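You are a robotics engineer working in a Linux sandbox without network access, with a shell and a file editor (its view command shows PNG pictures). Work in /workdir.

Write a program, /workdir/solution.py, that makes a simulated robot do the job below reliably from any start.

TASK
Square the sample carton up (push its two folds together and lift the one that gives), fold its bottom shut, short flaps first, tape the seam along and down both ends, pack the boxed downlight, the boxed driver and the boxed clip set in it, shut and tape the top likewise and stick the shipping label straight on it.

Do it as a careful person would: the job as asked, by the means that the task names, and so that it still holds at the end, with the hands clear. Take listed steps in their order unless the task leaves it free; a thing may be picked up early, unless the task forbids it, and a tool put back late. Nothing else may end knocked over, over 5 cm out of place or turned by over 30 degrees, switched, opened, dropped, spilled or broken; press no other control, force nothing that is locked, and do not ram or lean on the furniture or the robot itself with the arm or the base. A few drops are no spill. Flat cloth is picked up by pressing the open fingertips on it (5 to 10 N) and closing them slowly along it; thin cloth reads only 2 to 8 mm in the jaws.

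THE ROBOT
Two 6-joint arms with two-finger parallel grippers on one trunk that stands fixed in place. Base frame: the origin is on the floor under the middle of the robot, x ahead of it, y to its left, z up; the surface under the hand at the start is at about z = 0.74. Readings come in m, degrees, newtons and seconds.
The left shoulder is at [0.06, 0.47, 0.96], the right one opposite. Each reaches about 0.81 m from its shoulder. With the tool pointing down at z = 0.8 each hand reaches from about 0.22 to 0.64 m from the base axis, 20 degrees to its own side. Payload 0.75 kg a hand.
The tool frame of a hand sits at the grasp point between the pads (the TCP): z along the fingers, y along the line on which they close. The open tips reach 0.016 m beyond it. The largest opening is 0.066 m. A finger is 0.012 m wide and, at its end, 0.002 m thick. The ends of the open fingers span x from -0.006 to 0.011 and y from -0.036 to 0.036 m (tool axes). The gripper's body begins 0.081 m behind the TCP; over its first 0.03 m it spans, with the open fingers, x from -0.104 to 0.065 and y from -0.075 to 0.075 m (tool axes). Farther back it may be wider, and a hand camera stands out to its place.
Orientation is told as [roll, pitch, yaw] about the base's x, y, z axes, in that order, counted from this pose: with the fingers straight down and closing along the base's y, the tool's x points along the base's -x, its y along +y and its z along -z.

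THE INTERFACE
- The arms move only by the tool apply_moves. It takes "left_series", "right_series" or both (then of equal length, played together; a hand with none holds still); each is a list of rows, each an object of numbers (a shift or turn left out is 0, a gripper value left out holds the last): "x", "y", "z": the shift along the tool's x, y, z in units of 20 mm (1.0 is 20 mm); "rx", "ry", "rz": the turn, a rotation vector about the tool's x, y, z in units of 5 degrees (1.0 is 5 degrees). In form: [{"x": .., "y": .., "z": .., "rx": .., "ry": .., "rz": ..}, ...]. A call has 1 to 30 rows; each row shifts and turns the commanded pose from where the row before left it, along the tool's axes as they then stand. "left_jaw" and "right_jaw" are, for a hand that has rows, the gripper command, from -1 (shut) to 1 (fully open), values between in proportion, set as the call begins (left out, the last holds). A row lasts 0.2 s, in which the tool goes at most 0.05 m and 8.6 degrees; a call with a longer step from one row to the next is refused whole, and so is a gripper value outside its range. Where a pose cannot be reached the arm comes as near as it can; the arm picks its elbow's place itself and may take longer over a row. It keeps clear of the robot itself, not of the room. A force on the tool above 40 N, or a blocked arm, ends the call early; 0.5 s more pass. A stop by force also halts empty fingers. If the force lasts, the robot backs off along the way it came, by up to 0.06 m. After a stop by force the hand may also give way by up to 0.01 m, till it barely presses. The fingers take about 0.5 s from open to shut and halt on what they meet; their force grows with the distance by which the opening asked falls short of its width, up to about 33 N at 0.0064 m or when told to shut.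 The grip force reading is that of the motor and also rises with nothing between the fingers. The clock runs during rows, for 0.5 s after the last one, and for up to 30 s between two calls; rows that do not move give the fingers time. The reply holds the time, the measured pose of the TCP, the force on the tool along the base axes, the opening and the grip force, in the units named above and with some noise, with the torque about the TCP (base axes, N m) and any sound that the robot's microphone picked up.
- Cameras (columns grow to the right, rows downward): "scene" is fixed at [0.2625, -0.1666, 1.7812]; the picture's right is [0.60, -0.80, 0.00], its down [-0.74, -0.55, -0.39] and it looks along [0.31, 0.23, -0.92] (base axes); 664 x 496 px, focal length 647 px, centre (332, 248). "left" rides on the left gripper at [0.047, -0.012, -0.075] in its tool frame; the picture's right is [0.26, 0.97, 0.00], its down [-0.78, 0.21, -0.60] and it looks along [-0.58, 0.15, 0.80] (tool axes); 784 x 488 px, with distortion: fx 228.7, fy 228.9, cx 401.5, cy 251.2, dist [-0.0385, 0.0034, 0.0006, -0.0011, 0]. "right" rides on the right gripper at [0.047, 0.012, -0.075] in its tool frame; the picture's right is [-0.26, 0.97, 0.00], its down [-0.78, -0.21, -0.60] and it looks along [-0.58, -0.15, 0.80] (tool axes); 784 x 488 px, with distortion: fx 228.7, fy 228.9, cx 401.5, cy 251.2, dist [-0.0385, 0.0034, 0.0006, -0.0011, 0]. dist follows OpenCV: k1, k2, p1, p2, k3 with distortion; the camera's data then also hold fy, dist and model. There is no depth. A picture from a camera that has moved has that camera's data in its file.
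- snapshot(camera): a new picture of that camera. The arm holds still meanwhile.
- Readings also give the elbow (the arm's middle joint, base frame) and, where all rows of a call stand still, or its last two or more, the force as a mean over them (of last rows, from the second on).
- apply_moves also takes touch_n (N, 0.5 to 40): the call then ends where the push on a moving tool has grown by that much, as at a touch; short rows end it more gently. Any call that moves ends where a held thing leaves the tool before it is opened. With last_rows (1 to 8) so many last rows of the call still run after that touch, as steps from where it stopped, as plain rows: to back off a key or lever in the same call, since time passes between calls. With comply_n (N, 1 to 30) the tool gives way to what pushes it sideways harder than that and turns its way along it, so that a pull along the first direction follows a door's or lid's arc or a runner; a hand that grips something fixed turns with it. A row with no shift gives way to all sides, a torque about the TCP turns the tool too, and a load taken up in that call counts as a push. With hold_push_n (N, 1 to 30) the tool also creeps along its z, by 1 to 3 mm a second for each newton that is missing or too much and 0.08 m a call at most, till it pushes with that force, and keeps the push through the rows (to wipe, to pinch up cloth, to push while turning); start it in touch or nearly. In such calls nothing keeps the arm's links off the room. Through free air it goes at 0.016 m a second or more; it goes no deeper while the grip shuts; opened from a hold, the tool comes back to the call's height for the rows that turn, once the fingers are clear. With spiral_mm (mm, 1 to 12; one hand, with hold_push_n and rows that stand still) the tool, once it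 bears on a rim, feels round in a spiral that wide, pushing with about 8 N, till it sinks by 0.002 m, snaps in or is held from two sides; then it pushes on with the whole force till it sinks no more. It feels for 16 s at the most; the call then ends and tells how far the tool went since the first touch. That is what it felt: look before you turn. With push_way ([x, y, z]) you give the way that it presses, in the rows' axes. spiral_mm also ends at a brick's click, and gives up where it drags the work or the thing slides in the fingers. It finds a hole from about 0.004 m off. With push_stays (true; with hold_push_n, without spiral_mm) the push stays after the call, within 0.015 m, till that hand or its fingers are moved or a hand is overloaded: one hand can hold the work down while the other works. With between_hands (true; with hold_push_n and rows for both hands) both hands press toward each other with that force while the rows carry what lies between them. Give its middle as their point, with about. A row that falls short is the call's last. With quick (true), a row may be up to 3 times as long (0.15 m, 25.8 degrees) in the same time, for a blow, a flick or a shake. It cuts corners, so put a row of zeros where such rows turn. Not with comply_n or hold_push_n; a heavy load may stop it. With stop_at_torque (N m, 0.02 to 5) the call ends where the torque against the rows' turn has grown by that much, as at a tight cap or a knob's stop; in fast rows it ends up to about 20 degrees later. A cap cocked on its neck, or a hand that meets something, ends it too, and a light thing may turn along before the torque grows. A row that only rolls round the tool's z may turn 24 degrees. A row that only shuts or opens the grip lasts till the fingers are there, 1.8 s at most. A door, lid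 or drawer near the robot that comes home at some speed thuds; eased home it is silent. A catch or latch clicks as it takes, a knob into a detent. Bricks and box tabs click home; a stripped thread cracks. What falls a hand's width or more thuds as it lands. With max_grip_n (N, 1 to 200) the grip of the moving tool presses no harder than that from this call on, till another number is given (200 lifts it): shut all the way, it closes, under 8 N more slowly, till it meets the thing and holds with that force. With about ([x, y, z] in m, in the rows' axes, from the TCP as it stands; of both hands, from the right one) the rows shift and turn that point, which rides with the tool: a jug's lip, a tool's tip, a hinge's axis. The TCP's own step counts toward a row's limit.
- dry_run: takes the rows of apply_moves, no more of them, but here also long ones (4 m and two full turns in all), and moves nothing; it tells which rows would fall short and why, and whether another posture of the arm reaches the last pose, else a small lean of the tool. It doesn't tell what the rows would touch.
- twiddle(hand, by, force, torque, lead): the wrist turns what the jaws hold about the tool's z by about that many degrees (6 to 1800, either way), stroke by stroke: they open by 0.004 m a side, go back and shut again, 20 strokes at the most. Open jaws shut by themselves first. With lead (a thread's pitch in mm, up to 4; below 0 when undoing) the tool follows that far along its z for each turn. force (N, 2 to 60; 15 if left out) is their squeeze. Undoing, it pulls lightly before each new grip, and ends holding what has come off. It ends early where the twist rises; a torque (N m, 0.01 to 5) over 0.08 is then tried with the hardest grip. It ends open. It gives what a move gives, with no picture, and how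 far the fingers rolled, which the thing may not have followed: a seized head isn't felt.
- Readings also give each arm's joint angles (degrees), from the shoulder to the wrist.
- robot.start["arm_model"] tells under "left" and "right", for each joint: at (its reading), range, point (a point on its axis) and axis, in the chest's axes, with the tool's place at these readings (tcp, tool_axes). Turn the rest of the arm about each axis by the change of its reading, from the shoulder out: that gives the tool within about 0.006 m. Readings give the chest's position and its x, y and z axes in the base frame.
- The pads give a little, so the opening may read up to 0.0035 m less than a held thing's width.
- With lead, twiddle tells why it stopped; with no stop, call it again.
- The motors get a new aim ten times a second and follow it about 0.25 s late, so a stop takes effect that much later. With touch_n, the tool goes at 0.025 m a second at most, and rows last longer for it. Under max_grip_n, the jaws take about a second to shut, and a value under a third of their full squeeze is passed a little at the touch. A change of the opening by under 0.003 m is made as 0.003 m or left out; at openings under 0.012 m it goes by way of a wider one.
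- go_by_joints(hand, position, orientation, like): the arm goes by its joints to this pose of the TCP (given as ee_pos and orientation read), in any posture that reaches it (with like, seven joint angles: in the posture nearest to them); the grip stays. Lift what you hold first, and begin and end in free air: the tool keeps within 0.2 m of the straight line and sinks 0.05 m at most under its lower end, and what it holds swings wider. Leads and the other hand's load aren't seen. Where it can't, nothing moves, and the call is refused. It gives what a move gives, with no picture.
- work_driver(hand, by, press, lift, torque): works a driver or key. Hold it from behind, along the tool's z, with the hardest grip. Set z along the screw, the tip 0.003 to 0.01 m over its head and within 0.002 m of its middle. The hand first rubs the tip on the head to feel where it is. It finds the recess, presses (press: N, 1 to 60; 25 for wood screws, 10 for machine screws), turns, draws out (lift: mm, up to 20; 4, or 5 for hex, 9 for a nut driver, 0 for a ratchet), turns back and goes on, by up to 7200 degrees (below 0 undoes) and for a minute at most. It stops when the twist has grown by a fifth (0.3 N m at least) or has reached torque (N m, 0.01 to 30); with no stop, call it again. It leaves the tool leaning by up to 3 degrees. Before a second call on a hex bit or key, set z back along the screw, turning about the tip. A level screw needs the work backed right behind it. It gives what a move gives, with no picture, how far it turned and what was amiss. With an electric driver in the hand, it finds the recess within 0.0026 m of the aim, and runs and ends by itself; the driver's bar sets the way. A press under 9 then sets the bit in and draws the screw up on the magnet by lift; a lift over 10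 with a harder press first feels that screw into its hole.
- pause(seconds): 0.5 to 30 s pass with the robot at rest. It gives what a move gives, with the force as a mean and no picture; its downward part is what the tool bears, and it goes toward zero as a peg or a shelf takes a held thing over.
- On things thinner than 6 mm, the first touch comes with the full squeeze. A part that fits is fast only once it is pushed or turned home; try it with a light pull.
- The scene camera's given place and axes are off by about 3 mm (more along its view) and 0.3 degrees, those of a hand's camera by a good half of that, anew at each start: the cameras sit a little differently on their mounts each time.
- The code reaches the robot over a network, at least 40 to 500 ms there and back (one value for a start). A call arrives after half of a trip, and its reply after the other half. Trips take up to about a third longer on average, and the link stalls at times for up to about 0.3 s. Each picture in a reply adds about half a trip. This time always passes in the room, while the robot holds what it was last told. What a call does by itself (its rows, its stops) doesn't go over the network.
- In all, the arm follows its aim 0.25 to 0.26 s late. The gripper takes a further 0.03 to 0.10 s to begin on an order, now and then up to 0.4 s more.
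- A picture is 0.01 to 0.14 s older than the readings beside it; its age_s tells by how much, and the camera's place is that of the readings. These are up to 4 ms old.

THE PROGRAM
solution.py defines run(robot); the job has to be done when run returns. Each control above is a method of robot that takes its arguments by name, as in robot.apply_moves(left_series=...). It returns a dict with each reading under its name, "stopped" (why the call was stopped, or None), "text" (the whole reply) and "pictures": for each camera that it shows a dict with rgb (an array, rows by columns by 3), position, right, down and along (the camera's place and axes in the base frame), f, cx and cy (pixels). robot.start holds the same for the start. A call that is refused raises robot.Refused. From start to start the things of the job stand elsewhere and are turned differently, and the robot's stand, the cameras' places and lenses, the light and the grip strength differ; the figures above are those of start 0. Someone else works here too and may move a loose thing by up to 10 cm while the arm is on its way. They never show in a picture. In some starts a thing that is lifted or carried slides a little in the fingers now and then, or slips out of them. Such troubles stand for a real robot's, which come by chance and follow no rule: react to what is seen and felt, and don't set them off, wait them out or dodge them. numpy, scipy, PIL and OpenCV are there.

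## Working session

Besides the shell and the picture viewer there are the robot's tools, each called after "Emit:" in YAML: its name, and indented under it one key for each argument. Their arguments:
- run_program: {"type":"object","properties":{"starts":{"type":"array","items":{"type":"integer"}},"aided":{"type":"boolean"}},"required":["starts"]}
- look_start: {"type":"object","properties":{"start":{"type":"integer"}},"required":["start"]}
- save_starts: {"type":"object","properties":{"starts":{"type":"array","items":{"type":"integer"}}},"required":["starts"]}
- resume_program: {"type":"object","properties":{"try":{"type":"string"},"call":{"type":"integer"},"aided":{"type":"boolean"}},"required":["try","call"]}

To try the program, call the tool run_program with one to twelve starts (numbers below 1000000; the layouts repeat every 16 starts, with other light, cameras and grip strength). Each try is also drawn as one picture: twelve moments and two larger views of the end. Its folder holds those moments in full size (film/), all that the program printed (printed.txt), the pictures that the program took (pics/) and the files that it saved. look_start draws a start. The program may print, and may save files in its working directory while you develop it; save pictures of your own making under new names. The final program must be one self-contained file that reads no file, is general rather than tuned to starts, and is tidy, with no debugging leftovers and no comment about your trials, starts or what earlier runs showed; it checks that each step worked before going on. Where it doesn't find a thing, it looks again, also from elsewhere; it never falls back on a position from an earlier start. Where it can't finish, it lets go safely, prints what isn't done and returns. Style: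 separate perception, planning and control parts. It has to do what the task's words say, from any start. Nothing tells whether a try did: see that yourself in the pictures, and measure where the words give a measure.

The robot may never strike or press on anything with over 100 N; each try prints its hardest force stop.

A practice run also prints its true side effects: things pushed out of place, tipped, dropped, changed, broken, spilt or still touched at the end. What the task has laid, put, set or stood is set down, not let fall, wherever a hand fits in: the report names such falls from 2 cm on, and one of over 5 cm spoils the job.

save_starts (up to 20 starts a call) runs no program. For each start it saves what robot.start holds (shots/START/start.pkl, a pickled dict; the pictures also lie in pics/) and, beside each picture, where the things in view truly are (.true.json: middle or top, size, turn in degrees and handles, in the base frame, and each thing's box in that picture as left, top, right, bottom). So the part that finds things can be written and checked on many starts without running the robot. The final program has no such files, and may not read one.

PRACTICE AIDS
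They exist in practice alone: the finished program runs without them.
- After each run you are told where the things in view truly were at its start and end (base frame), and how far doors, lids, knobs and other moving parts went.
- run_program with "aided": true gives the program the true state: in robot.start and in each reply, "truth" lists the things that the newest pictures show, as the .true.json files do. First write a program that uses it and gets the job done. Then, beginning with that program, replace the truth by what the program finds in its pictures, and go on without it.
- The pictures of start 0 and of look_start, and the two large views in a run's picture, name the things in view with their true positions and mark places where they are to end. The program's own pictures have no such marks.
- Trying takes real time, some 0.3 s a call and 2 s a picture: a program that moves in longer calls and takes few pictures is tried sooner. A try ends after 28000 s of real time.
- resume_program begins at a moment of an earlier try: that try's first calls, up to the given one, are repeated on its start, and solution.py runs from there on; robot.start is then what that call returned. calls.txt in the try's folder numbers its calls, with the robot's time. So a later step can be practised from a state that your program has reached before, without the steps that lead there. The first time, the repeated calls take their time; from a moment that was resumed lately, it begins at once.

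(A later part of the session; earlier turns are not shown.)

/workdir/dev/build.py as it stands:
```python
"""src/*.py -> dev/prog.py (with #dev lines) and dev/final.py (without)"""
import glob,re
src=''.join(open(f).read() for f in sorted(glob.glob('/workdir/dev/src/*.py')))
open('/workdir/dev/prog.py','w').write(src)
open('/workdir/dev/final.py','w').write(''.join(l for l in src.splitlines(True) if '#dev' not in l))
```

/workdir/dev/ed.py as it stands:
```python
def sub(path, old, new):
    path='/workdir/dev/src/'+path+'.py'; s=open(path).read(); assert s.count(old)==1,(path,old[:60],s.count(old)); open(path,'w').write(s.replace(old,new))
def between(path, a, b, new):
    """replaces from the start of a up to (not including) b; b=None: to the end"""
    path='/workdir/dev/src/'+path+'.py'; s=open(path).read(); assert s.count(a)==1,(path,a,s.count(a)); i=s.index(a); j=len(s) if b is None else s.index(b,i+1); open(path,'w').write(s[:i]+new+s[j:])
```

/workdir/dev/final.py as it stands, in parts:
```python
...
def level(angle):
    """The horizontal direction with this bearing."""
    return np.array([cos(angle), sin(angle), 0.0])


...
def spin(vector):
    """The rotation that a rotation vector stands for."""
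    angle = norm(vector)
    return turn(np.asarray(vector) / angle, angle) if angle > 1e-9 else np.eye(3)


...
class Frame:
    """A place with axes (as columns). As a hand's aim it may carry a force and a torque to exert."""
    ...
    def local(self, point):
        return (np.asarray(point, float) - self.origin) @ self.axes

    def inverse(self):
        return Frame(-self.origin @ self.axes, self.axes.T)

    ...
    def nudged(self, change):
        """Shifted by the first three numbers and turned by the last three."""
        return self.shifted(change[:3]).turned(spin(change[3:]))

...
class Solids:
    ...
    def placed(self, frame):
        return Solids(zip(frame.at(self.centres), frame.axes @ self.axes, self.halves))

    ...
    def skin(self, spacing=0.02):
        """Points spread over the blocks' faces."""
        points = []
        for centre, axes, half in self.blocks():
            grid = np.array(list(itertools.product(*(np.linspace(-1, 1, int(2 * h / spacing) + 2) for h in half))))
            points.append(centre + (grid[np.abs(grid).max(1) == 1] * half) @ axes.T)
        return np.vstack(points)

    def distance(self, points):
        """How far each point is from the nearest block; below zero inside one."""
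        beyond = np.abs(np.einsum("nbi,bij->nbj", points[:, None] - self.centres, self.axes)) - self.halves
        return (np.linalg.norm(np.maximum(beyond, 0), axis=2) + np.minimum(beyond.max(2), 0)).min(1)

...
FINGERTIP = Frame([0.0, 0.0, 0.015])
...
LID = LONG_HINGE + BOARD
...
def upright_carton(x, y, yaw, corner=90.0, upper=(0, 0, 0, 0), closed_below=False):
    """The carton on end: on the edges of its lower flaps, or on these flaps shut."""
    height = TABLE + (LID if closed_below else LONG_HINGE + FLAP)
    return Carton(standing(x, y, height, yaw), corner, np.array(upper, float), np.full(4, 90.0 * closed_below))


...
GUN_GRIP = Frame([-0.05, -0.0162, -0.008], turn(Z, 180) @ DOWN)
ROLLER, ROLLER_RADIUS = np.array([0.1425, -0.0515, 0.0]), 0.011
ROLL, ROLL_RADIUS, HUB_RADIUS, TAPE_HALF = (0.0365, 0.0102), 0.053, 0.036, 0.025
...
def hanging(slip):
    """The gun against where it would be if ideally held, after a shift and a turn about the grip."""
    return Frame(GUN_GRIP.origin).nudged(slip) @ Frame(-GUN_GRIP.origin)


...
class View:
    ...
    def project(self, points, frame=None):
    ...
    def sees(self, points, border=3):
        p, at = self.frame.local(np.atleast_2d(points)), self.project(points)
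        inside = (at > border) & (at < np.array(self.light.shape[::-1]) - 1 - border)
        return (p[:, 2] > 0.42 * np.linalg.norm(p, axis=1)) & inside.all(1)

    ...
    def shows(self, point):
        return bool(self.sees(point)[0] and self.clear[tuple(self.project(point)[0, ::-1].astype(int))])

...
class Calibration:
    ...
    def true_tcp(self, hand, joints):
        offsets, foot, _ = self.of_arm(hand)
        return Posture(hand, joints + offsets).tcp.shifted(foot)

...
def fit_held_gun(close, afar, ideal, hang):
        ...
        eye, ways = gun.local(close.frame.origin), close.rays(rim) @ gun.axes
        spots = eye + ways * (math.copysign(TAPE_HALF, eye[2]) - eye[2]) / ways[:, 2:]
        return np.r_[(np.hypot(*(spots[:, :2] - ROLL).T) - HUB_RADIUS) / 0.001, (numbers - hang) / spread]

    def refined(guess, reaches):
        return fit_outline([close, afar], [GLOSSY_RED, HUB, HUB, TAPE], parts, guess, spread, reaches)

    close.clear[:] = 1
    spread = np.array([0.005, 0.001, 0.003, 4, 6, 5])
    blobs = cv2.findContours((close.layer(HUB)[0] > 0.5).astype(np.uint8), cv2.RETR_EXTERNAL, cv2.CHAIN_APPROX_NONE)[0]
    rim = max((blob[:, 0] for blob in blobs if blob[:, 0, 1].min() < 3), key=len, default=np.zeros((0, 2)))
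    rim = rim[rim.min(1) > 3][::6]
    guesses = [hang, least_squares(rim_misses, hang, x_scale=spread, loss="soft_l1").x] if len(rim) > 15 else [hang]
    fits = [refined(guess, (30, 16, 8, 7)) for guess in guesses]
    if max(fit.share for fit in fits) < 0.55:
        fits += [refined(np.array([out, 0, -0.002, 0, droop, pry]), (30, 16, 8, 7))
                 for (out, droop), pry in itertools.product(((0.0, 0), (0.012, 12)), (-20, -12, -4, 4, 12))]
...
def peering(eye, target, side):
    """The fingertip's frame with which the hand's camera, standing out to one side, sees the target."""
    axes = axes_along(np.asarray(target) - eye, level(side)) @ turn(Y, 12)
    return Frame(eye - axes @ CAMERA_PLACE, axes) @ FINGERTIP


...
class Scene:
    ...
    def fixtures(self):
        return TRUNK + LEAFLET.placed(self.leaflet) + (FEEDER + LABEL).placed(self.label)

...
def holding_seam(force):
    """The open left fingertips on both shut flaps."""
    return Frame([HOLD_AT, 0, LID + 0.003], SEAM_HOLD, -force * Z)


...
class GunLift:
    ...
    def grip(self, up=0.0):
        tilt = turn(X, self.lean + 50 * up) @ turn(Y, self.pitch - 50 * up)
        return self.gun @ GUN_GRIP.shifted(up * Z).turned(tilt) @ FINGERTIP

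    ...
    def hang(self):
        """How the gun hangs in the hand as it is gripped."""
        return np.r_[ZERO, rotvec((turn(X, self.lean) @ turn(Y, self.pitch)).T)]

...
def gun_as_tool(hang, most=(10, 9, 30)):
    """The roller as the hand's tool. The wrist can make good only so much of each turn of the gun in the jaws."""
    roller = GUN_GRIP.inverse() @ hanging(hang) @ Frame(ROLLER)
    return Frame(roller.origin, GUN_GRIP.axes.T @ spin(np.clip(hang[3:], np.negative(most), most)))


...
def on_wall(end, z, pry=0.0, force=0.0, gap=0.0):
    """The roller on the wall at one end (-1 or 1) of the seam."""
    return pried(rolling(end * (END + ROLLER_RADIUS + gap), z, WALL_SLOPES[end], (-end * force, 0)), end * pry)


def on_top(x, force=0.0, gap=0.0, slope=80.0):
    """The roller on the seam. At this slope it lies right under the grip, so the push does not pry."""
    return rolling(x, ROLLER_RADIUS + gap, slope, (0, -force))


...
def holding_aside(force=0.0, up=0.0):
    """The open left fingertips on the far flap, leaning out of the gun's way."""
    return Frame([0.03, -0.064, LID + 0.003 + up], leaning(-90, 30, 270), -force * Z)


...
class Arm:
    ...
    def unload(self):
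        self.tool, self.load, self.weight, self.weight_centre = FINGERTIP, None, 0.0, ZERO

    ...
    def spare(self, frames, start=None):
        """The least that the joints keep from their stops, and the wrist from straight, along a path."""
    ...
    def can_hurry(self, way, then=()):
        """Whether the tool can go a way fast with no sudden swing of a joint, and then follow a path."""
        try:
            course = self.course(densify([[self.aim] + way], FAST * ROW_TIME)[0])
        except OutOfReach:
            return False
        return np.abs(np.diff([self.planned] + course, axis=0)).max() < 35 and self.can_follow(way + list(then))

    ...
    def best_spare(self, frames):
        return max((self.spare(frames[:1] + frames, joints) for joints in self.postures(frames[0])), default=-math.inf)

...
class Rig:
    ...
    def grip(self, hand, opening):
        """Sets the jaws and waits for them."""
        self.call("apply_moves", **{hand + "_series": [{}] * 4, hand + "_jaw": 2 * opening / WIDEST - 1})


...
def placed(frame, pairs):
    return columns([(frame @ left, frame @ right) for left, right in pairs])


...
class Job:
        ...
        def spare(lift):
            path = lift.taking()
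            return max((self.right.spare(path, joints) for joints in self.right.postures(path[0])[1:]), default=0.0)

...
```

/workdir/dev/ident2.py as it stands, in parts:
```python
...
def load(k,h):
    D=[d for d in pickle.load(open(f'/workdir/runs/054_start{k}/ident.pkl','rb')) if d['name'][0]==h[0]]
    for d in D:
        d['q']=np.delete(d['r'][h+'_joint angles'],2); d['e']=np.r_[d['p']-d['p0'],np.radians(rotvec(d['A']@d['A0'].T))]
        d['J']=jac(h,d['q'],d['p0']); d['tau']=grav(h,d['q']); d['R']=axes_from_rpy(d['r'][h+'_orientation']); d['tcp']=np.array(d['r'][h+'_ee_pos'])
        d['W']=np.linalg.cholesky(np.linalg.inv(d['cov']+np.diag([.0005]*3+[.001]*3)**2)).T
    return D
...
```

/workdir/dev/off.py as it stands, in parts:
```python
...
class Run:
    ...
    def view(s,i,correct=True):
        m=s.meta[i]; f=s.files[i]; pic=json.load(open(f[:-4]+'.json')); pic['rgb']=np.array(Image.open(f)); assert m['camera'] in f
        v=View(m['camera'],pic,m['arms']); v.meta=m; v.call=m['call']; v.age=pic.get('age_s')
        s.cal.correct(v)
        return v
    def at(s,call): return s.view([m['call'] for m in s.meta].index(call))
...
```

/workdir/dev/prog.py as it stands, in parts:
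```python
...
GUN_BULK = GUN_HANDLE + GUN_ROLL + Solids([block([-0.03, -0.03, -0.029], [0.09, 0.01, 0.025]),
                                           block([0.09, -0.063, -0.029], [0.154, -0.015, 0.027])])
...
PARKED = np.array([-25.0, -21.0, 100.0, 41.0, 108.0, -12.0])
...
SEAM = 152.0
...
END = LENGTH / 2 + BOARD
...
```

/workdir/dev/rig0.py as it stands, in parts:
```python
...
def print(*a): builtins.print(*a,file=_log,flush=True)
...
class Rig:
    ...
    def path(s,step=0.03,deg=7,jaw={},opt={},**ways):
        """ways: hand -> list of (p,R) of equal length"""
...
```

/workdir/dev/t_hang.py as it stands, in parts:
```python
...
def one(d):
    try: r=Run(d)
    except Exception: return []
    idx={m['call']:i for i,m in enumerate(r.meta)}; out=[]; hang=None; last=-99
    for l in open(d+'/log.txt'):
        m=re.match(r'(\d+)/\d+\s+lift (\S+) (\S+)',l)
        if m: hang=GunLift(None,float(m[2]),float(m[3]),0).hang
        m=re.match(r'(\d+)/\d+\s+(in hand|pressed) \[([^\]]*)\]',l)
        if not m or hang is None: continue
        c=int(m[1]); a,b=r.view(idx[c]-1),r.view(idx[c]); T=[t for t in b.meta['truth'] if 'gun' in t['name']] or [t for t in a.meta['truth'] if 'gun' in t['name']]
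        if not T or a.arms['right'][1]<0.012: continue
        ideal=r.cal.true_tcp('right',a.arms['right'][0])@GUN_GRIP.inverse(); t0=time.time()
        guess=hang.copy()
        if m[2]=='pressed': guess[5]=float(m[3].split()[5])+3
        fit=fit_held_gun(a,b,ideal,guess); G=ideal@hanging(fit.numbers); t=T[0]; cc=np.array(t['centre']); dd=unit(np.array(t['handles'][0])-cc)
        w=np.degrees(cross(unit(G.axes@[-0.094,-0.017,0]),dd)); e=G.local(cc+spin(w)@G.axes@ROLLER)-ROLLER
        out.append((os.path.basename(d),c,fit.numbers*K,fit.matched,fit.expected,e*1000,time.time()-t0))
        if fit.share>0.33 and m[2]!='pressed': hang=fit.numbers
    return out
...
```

```bash
cd /workdir; grep -n "hanging\|\.hang\b" dev/src/*.py | grep -v "^dev/src/60_job.py.*#dev" | cut -c1-170; cat > /tmp/e.py <<'E'
from ed import *
sub('30_perception',"    spread = np.array([0.005, 0.001, 0.003, 4, 6, 5])","    spread = np.array([0.005, 0.0001, 0.003, 4, 6, 5])")
sub('20_shapes','''    """The gun against where it would be if ideally held, after a shift and a turn about the grip."""
    return Frame(GUN_GRIP.origin).nudged(slip) @ Frame(-GUN_GRIP.origin)''','''    """The gun against where it would be if ideally held, after a shift and a turn about its handle's axis at the grip."""
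    pivot = GUN_GRIP.origin * [1, 1, 0]
    return Frame(pivot).nudged(slip) @ Frame(-pivot)''')
E
./py /tmp/e.py; python3 dev/build.py; ./py dev/t_hang.py 091 090
```

```text
dev/src/20_shapes.py:201:def hanging(slip):
dev/src/30_perception.py:575:        gun = ideal @ hanging(numbers)
dev/src/30_perception.py:579:        gun = ideal @ hanging(numbers)
dev/src/47_plan_tape.py:42:        fingers = gun_as_tool(self.hang, 90).inverse() @ FINGERTIP
dev/src/47_plan_tape.py:47:        held, lying = gun_as_tool(hang), gun_as_tool(self.hang + hang * [1, 0, 0, 0, 0, 0], 90)
dev/src/47_plan_tape.py:54:    roller = GUN_GRIP.inverse() @ hanging(hang) @ Frame(ROLLER)
dev/src/49_plan_label.py:13:    """The frame of a label's overhanging third about its hinge, bent up by the pitch."""
dev/src/60_job.py:28:        self.box_grip = self.gun_home = self.gun_lift = self.hang = self.label_grip = None
dev/src/60_job.py:169:        fit = fit_held_gun(self.rig.look("right"), self.rig.look("scene"), arm.tcp @ GUN_GRIP.inverse(), self.hang)
dev/src/60_job.py:174:            self.hang = fit.numbers
dev/src/60_job.py:175:        arm.tool = gun_as_tool(self.hang)
dev/src/60_job.py:548:        self.gun_home, self.hang, arm.tool = self.gun_home or lift.gun, lift.hang, gun_as_tool(lift.hang, 90)
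dev/src/60_job.py:577:        ways = (replace(lift, sweep=sweep, lean=lift.lean + more).laying(self.hang) for more in (0, 4) for sweep in GUN_SWEEPS)
174 mean [ 1.2  2.2 -0.9] rms [3.4 5.9 6.1] |z|>6: 36 >9: 14 share 0.58 t 1.9
091_start7 794 [-3.9  0.   4.5 -2.2  4.2 13.2] 69 211 [ 28.2  35.2 -35.2]
091_start13 418 [ 9.9  0.1  3.5 -6.9  1.8  7.3] 111 251 [  3.6  23.  -25.8]
090_start5 368 [ 0.3 -0.  -1.8 -2.  -1.6  7.8] 125 320 [ -0.7 -10.7  20.6]
090_start1 915 [  8.5  -0.1   5.8   7.4  -0.5 -15.5] 90 151 [ 2.8 -2.5 15.8]
090_start1 490 [14.9 -0.1  6.5 13.2  3.8 -7.7] 130 234 [ -5.5  -5.5 -15.5]
091_start2 834 [ 9.3  0.1  4.6  9.7 -4.6  0.6] 176 284 [ -1.5  -1.1 -14.1]
091_start13 881 [  8.2   0.5   1.2   7.2   1.5 -20.3] 113 177 [  7.9  -5.5 -12.4]
091_start10 448 [10.1  0.4  1.2  7.5 -2.1 -6.2] 174 232 [ -3.5  -7.2 -11. ]
091_start10 362 [ 3.2  0.  -0.1 -3.8  4.1 -1.3] 112 208 [ -4.2   5.4 -10.9]
091_start10 440 [ 10.9   0.2   0.1   8.7   1.7 -17.7] 180 230 [ -1.9  -7.5 -10.5]
091_start12 424 [ 10.5   0.2  -0.7   9.9   0.6 -17.6] 182 267 [ -0.1  -6.2 -10.4]
090_start1 394 [ 2.5  0.2  3.3 -8.3  1.2 -2.2] 112 191 [  3.8   8.9 -10.1]
091_start13 427 [11.2  0.1  4.8 -8.4  7.1 -1.8] 117 237 [ 2.   7.  -9.4]
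091_start13 799 [ 3.3  0.1  1.3 -0.3 -3.2 -2.6] 145 240 [-4.   5.1 -9.2]
```

```bash
cd /workdir; cat > /tmp/e.py <<'E'
from ed import *
sub('30_perception',"    spread = np.array([0.005, 0.0001, 0.003, 4, 6, 5])","    spread = np.array([0.005, 0.001, 0.003, 4, 6, 5])")
E
./py /tmp/e.py; python3 dev/build.py; grep -n "def leaning" -A6 dev/src/*.py; cat > /tmp/v.py <<'E'
from off import *
r=Run('091_start7'); v=r.view([m['call'] for m in r.meta if m['camera']=='left'][-1] and [i for i,m in enumerate(r.meta) if m['camera']=='left'][-1])
mount=r.cal.true_tcp('left',v.arms['left'][0]).inverse()@v.frame
for name,h in (('seam',holding_seam(0)),('aside',holding_aside())):
    v.frame=h@FINGERTIP.inverse()@mount; print(name,'eye',(v.frame.origin-LID*Z)*1000,'along',v.frame.axes[:,2]*100)
    for n,R in (('wall-',on_wall(-1,-0.045)),('top0',on_top(-0.11,gap=0.012)),('topend',on_top(0.08)),('wall+',on_wall(1,-0.02))):
        G=R@Frame(-ROLLER); P=G.at([ROLLER,[*ROLL,0],[-0.05,-0.016,0],[0.114,0,0]]); print('  ',n,[(tuple(u.astype(int)),bool(s)) for u,s in zip(v.project(P).tolist() and v.project(P),v.sees(P))],[bool(v.shows(p)) for p in P])
E
./py /tmp/v.py | sed 's/np.int64//g'
```

```text
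dev/src/20_shapes.py:16:def leaning(toward, lean, yaw=0.0):
dev/src/20_shapes.py-17-    """The axes of a hand that points down, is turned by the yaw, and leans its body toward a bearing."""
dev/src/20_shapes.py-18-    return turn(level(toward + 90), lean) @ turn(Z, yaw) @ DOWN
dev/src/20_shapes.py-19-
dev/src/20_shapes.py-20-
dev/src/20_shapes.py-21-def shoulder(hand):
dev/src/20_shapes.py-22-    return np.array([0.06, 0.47 * SIDE[hand], 0.96])
seam eye [128.9  13.1  49.9] along [-93.3 -15.1 -32.6]
   wall- [(((377), (243)), True), (((361), (312)), True), (((348), (377)), True), (((372), (262)), True)] [False, False, False, False]
   top0 [(((368), (297)), True), (((344), (410)), True), (((322), (540)), False), (((359), (332)), True)] [False, False, False, False]
   topend [(((432), (177)), True), (((341), (592)), False), (((334), (760)), False), (((384), (322)), True)] [True, False, False, False]
   wall+ [(((571), (-205)), False), (((542), (439)), False), (((514), (341)), False), (((814), (25)), False)] [False, False, False, False]
aside eye [ 16.9 -68.9 103.4] along [ 15.1  -9.9 -98.4]
   wall- [(((128), (38)), True), (((-47), (6)), False), (((-40), (24)), False), (((-1), (0)), False)] [True, False, False, False]
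   top0 [(((36), (-68)), False), (((3), (-15)), False), (((132), (28)), False), (((-21), (-37)), False)] [False, False, False, False]
   topend [(((553), (95)), True), (((656), (-149)), False), (((729), (97)), False), (((506), (-47)), False)] [True, False, False, False]
   wall+ [(((589), (152)), True), (((889), (158)), False), (((904), (227)), False), (((724), (102)), True)] [True, False, False, True]
```

```bash
cd /workdir; python3 - <<'E'
s=open('dev/t_hang.py').read()
s=s.replace("        out.append((os.path.basename(d),c,fit.numbers*K,fit.matched,fit.expected,e*1000,time.time()-t0))","""        true=cc+spin(w)@G.axes@ROLLER; old=(ideal@hanging(hang)).local(true)-ROLLER; slope=np.degrees(np.arctan2(-G.axes[2,0],-G.axes[:2,0]@level(SEAM)[:2]))
        out.append((os.path.basename(d),c,fit.numbers*K,fit.matched,fit.expected,e*1000,time.time()-t0,old*1000,slope,true[2]))""")
open('dev/t_hang.py','w').write(s)
E
./py dev/t_hang.py 091 090 | head -8; cat > /tmp/v.py <<'E'
import pickle,numpy as np
np.set_printoptions(suppress=True,linewidth=220,precision=1)
R=pickle.load(open('/tmp/hang.pkl','rb'))
for lo,hi in ((20,55),(55,72),(72,95),(95,130)):
    S=[x for x in R if lo<x[8]<=hi]; print(lo,hi,len(S),'new',np.mean([x[5] for x in S],0),np.std([x[5] for x in S],0),'old',np.mean([x[7] for x in S],0),np.std([x[7] for x in S],0),'share %.2f'%np.mean([x[3]/x[4] for x in S]))
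print(' '.join('%s/%d:%.0f>%.0f'%(x[0][9:],x[1],x[7][2],x[5][2]) for x in R if 72<x[8]<95))
E
python3 /tmp/v.py
```

```text
174 mean [1.  1.  0.5] rms [2.3 4.8 5.4] |z|>6: 26 >9: 13 share 0.61 t 1.5
091_start7 745 [ 4.5  1.6  1.6 -8.5 -8.  -6.6] 95 179 [  2.9  28.4 -29.7]
091_start7 367 [ 4.1  1.8  3.7 -7.1 -6.4 -5.6] 98 182 [  3.   22.9 -23.2]
091_start7 794 [16.2  5.8  0.8 -5.9  6.6 15.4] 85 216 [  8.8  28.5 -20.3]
091_start2 411 [ 7.7  5.2 -5.9 21.   3.3 -1.4] 162 297 [ 0.5 -1.7 14.9]
091_start2 409 [ 8.1  3.8 -4.9 17.3  2.4 -1.5] 171 295 [ 0.1 -2.  13.7]
091_start7 396 [ 4.8  4.  -0.6  4.6 10.9  1.3] 106 252 [ 1.9  1.2 13.4]
090_start1 896 [-1.2  3.8  1.2 -3.2  3.1 -1.3] 45 182 [ 8.8 -1.7 13.2]
20 55 68 new [0.6 0.2 1.1] [2.3 4.2 5.8] old [ -3.6 -12.8  -3.6] [ 7.2 25.2 14.6] share 0.59
55 72 20 new [ 0.9  2.3 -3. ] [2.4 9.4 8.3] old [ 3.7 27.1  2.6] [ 3.2 18.9  5.2] share 0.62
72 95 41 new [1.8 1.4 1.4] [1.8 2.5 4. ] old [-0.  -3.4 -0.8] [2.7 9.2 8.7] share 0.56
95 130 40 new [1.2 1.4 0.5] [1.3 3.5 3.4] old [  4.7   6.9 -11.3] [ 3.8  8.9 13.7] share 0.70
1/423:-27>-2 1/439:9>2 1/868:-3>-3 1/887:10>3 17/385:0>1 17/405:7>2 5/316:-2>-0 5/336:1>1 5/376:-9>-2 5/690:-3>0 5/710:2>-1 0/337:2>4 0/358:6>4 10/391:-9>-6 10/409:-1>-3 11/314:-9>2 11/329:10>6 11/683:0>5 11/701:16>6 12/371:-15>-6 12/392:-3>-2 13/397:-7>-1 13/829:-7>-2 13/850:3>0 2/362:4>5 2/382:5>3 2/761:5>6 2/781:5>4 3/334:4>6 3/354:8>4 6/363:-13>-1 6/384:2>-2 7/396:-15>13 7/416:19>10 7/776:-13>4 7/833:-7>3 9/348:-3>0 9/369:0>-1 9/732:1>0 9/753:-1>-3 9/812:-5>-2
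```

```bash
cd /workdir; cat > /tmp/e.py <<'E'
from ed import *
sub('20_shapes','''    """The gun against where it would be if ideally held, after a shift and a turn about its handle's axis at the grip."""
    pivot = GUN_GRIP.origin * [1, 1, 0]
    return Frame(pivot).nudged(slip) @ Frame(-pivot)''','''    """The gun against where it would be if ideally held, after a shift and a turn about the grip."""
    return Frame(GUN_GRIP.origin).nudged(slip) @ Frame(-GUN_GRIP.origin)''')
E
./py /tmp/e.py; cat dev/ed.py; cat > /tmp/v.py <<'E'
from off import *
# clearance of the gun to the feeder at the far wall, and reach of look poses, over layouts
import itertools
for d in sorted(glob.glob('/workdir/runs/091_*')+glob.glob('/workdir/runs/090_*')):
    try: r=Run(d)
    except Exception: continue
    j=r.job
    if j.work is None: continue
    out=[]
    for closed in (False,True):
        C=upright_carton(*j.work,SEAM,closed_below=closed); F=C.frame
        if closed: out.append(['%.0f'%(1000*j.scene.fixtures().distance((GUN_BULK.placed(F@on_wall(-1,z,gap=g)@Frame(-ROLLER))).skin(0.01)).min()) for z,g in ((-.042,.008),(-.055,.008),(-.045,.015))])
        for h,end,side in (('right',-1,20),('left',1,-70)):
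            P=peering(F.at([end*.27,-end*.07,LID+.11]),F.at([end*END,0,LID]),side); a=j.rig.arms[h]; a.unload(); a.planned=PARKED
            out.append('%.0f'%a.spare([P]))
        a=j.right; a.tool=gun_as_tool(np.r_[.004,0,0,-5,3,0])
        out.append(['%.0f'%a.best_spare([F@on_wall(e,z,p)]) for e,z,p in ((-1,-.055,18),(-1,-.012,18),(1,-.012,18),(1,-.06,18))])
    print(os.path.basename(d),j.work*1000,out)
E
./py /tmp/v.py
```

```text
def sub(path, old, new):
    path='/workdir/dev/src/'+path+'.py'; s=open(path).read(); assert s.count(old)==1,(path,old[:60],s.count(old)); open(path,'w').write(s.replace(old,new))
def between(path, a, b, new):
    """replaces from the start of a up to (not including) b; b=None: to the end"""
    path='/workdir/dev/src/'+path+'.py'; s=open(path).read(); assert s.count(a)==1,(path,a,s.count(a)); i=s.index(a); j=len(s) if b is None else s.index(b,i+1); open(path,'w').write(s[:i]+new+s[j:])
090_start1 [385. -40.] ['4', '-35', ['42', '44', '51', '45'], ['35', '25', '29'], '14', '-23', ['34', '38', '40', '33']]
090_start17 [385. -40.] ['4', '-34', ['42', '43', '51', '45'], ['32', '23', '26'], '14', '-23', ['34', '38', '40', '33']]
090_start5 [385.   10.1] ['-2', '-18', ['38', '36', '43', '38'], ['16', '3', '13'], '8', '-12', ['31', '35', '34', '27']]
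091_start0 [418.  -35.9] ['-6', '-13', ['36', '38', '47', '44'], ['23', '12', '17'], '6', '-10', ['28', '32', '40', '32']]
091_start10 [385. -40.] ['2', '-inf', ['42', '43', '50', '45'], ['24', '12', '18'], '12', '-20', ['33', '38', '40', '33']]
091_start11 [385. -40.] ['2', '-inf', ['42', '44', '50', '45'], ['35', '25', '28'], '12', '-19', ['33', '38', '40', '33']]
091_start12 [418. -40.] ['-10', '-12', ['36', '39', '48', '45'], ['57', '51', '51'], '2', '-9', ['28', '33', '40', '33']]
091_start13 [385. -40.] ['1', '-inf', ['42', '42', '51', '45'], ['62', '55', '55'], '11', '-19', ['34', '38', '40', '33']]
091_start2 [385. -40.] ['3', '-29', ['42', '43', '50', '45'], ['57', '51', '53'], '13', '-19', ['33', '38', '40', '33']]
091_start3 [385. -40.] ['-2', '-32', ['42', '44', '50', '45'], ['58', '52', '54'], '8', '-21', ['33', '38', '40', '33']]
091_start4 [385. -40.] ['3', '-31', ['42', '42', '50', '44'], ['19', '7', '15'], '13', '-20', ['33', '38', '39', '32']]
091_start6 [385. -40.] ['3', '-inf', ['42', '42', '50', '45'], ['107', '103', '103'], '13', '-20', ['33', '38', '40', '33']]
091_start7 [385. -40.] ['2', '-inf', ['42', '42', '51', '45'], ['53', '46', '46'], '12', '-19', ['34', '38', '40', '33']]
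091_start8 [385. -40.] ['1', '-inf', ['41', '42', '50', '44'], ['27', '19', '23'], '12', '-19', ['33', '38', '39', '32']]
091_start9 [385. -40.] ['4', '-inf', ['41', '44', '50', '45'], ['63', '57', '58'], '13', '-20', ['33', '38', '40', '33']]
```

```bash
cd /workdir; cat > /tmp/v.py <<'E'
from off import *
import itertools
r=Run('091_start2'); j=r.job
for h,end in (('right',-1),('left',1)):
    a=j.rig.arms[h]; a.unload(); a.planned=PARKED; res=[]
    for out,y,up,side in itertools.product((.23,.26),(0,.06,.12,.18),(.14,.18),range(-180,180,30)):
        sp=[]
        for work,closed in itertools.product(([.385,-.04],[.418,-.04],[.385,.02]),(False,True)):
            F=upright_carton(*work,SEAM,closed_below=closed).frame
            P=peering(F.at([end*out,-end*y,LID+up]),F.at([end*END,0,LID]),side); sp.append(a.spare([P]) if a.can_hurry([P]) else -9)
            if sp[-1]<8: break
        res.append((round(min(sp)),out,y,up,side))
    print(h,[x for x in sorted(res,reverse=True)[:14]]); print([x for x in sorted(res,reverse=True) if x[2]<=.06][:8])
E
./py /tmp/v.py
```

```text
right [(22, 0.23, 0.18, 0.14, -90), (21, 0.26, 0.18, 0.14, -60), (21, 0.23, 0.18, 0.18, 120), (21, 0.23, 0.18, 0.18, -90), (21, 0.23, 0.18, 0.14, 150), (21, 0.23, 0.18, 0.14, 120), (21, 0.23, 0.18, 0.14, -60), (21, 0.23, 0.12, 0.18, 90), (21, 0.23, 0.12, 0.14, 90), (21, 0.23, 0.12, 0.14, -60), (21, 0.23, 0.06, 0.14, 60), (20, 0.26, 0.18, 0.18, 90), (20, 0.26, 0.18, 0.18, 60), (20, 0.26, 0.18, 0.18, -60)]
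[(21, 0.23, 0.06, 0.14, 60), (10, 0.23, 0.06, 0.18, 60), (7, 0.23, 0.06, 0.14, 90), (6, 0.23, 0.06, 0.14, 30), (-9, 0.26, 0.06, 0.18, 150), (-9, 0.26, 0.06, 0.18, 120), (-9, 0.26, 0.06, 0.18, 90), (-9, 0.26, 0.06, 0.18, 60)]
left [(24, 0.26, 0, 0.14, 150), (24, 0.26, 0, 0.14, -180), (24, 0.23, 0, 0.18, -120), (24, 0.23, 0, 0.14, 150), (24, 0.23, 0, 0.14, -150), (24, 0.23, 0, 0.14, -180), (23, 0.26, 0.12, 0.14, -180), (23, 0.26, 0.06, 0.18, 150), (23, 0.26, 0.06, 0.18, 120), (23, 0.26, 0.06, 0.18, -180), (23, 0.26, 0.06, 0.14, 120), (23, 0.26, 0, 0.18, 150), (23, 0.26, 0, 0.18, 120), (23, 0.26, 0, 0.18, -150)]
[(24, 0.26, 0, 0.14, 150), (24, 0.26, 0, 0.14, -180), (24, 0.23, 0, 0.18, -120), (24, 0.23, 0, 0.14, 150), (24, 0.23, 0, 0.14, -150), (24, 0.23, 0, 0.14, -180), (23, 0.26, 0.06, 0.18, 150), (23, 0.26, 0.06, 0.18, 120)]
```

```bash
cd /workdir; cat > /tmp/v.py <<'E'
from off import *
import itertools
r=Run('091_start2'); j=r.job
for h,end,opts in (('right',-1,[((.24,.2,.15),(.23,.07,.14),s) for s in (60,75,90)]+[((.26,.18,.15),(.24,.09,.13),s) for s in (60,75,90)]),('left',1,[((.25,.14,.15),(.25,0,.14),s) for s in (150,165,180)])):
    a=j.rig.arms[h]; a.unload(); a.planned=PARKED
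    for e1,e2,side in opts:
        sp=[]
        for work,closed in itertools.product(([.385,-.04],[.418,-.04],[.385,.02]),(False,True)):
            F=upright_carton(*work,SEAM,closed_below=closed).frame
            P=[peering(F.at([end*o,-end*y,LID+up]),F.at([end*END,0,LID]),side) for o,y,up in (e1,e2)]; sp.append(round(a.spare(P)) if a.can_hurry(P) else -9)
        print(h,e1,e2,side,sp)
E
./py /tmp/v.py
```

```text
right (0.24, 0.2, 0.15) (0.23, 0.07, 0.14) 60 [19, 20, 19, 20, 20, 20]
right (0.24, 0.2, 0.15) (0.23, 0.07, 0.14) 75 [20, 20, 20, 20, 20, 20]
right (0.24, 0.2, 0.15) (0.23, 0.07, 0.14) 90 [20, 21, 17, 18, 20, 21]
right (0.26, 0.18, 0.15) (0.24, 0.09, 0.13) 60 [19, 20, 20, 20, 20, 20]
right (0.26, 0.18, 0.15) (0.24, 0.09, 0.13) 75 [19, 20, 20, 20, 20, 20]
right (0.26, 0.18, 0.15) (0.24, 0.09, 0.13) 90 [20, 20, 20, 20, 20, 21]
left (0.25, 0.14, 0.15) (0.25, 0, 0.14) 150 [22, 23, 22, 23, 22, 23]
left (0.25, 0.14, 0.15) (0.25, 0, 0.14) 165 [22, 23, 22, 23, 22, 22]
left (0.25, 0.14, 0.15) (0.25, 0, 0.14) 180 [22, 21, 22, 23, 22, 22]
```

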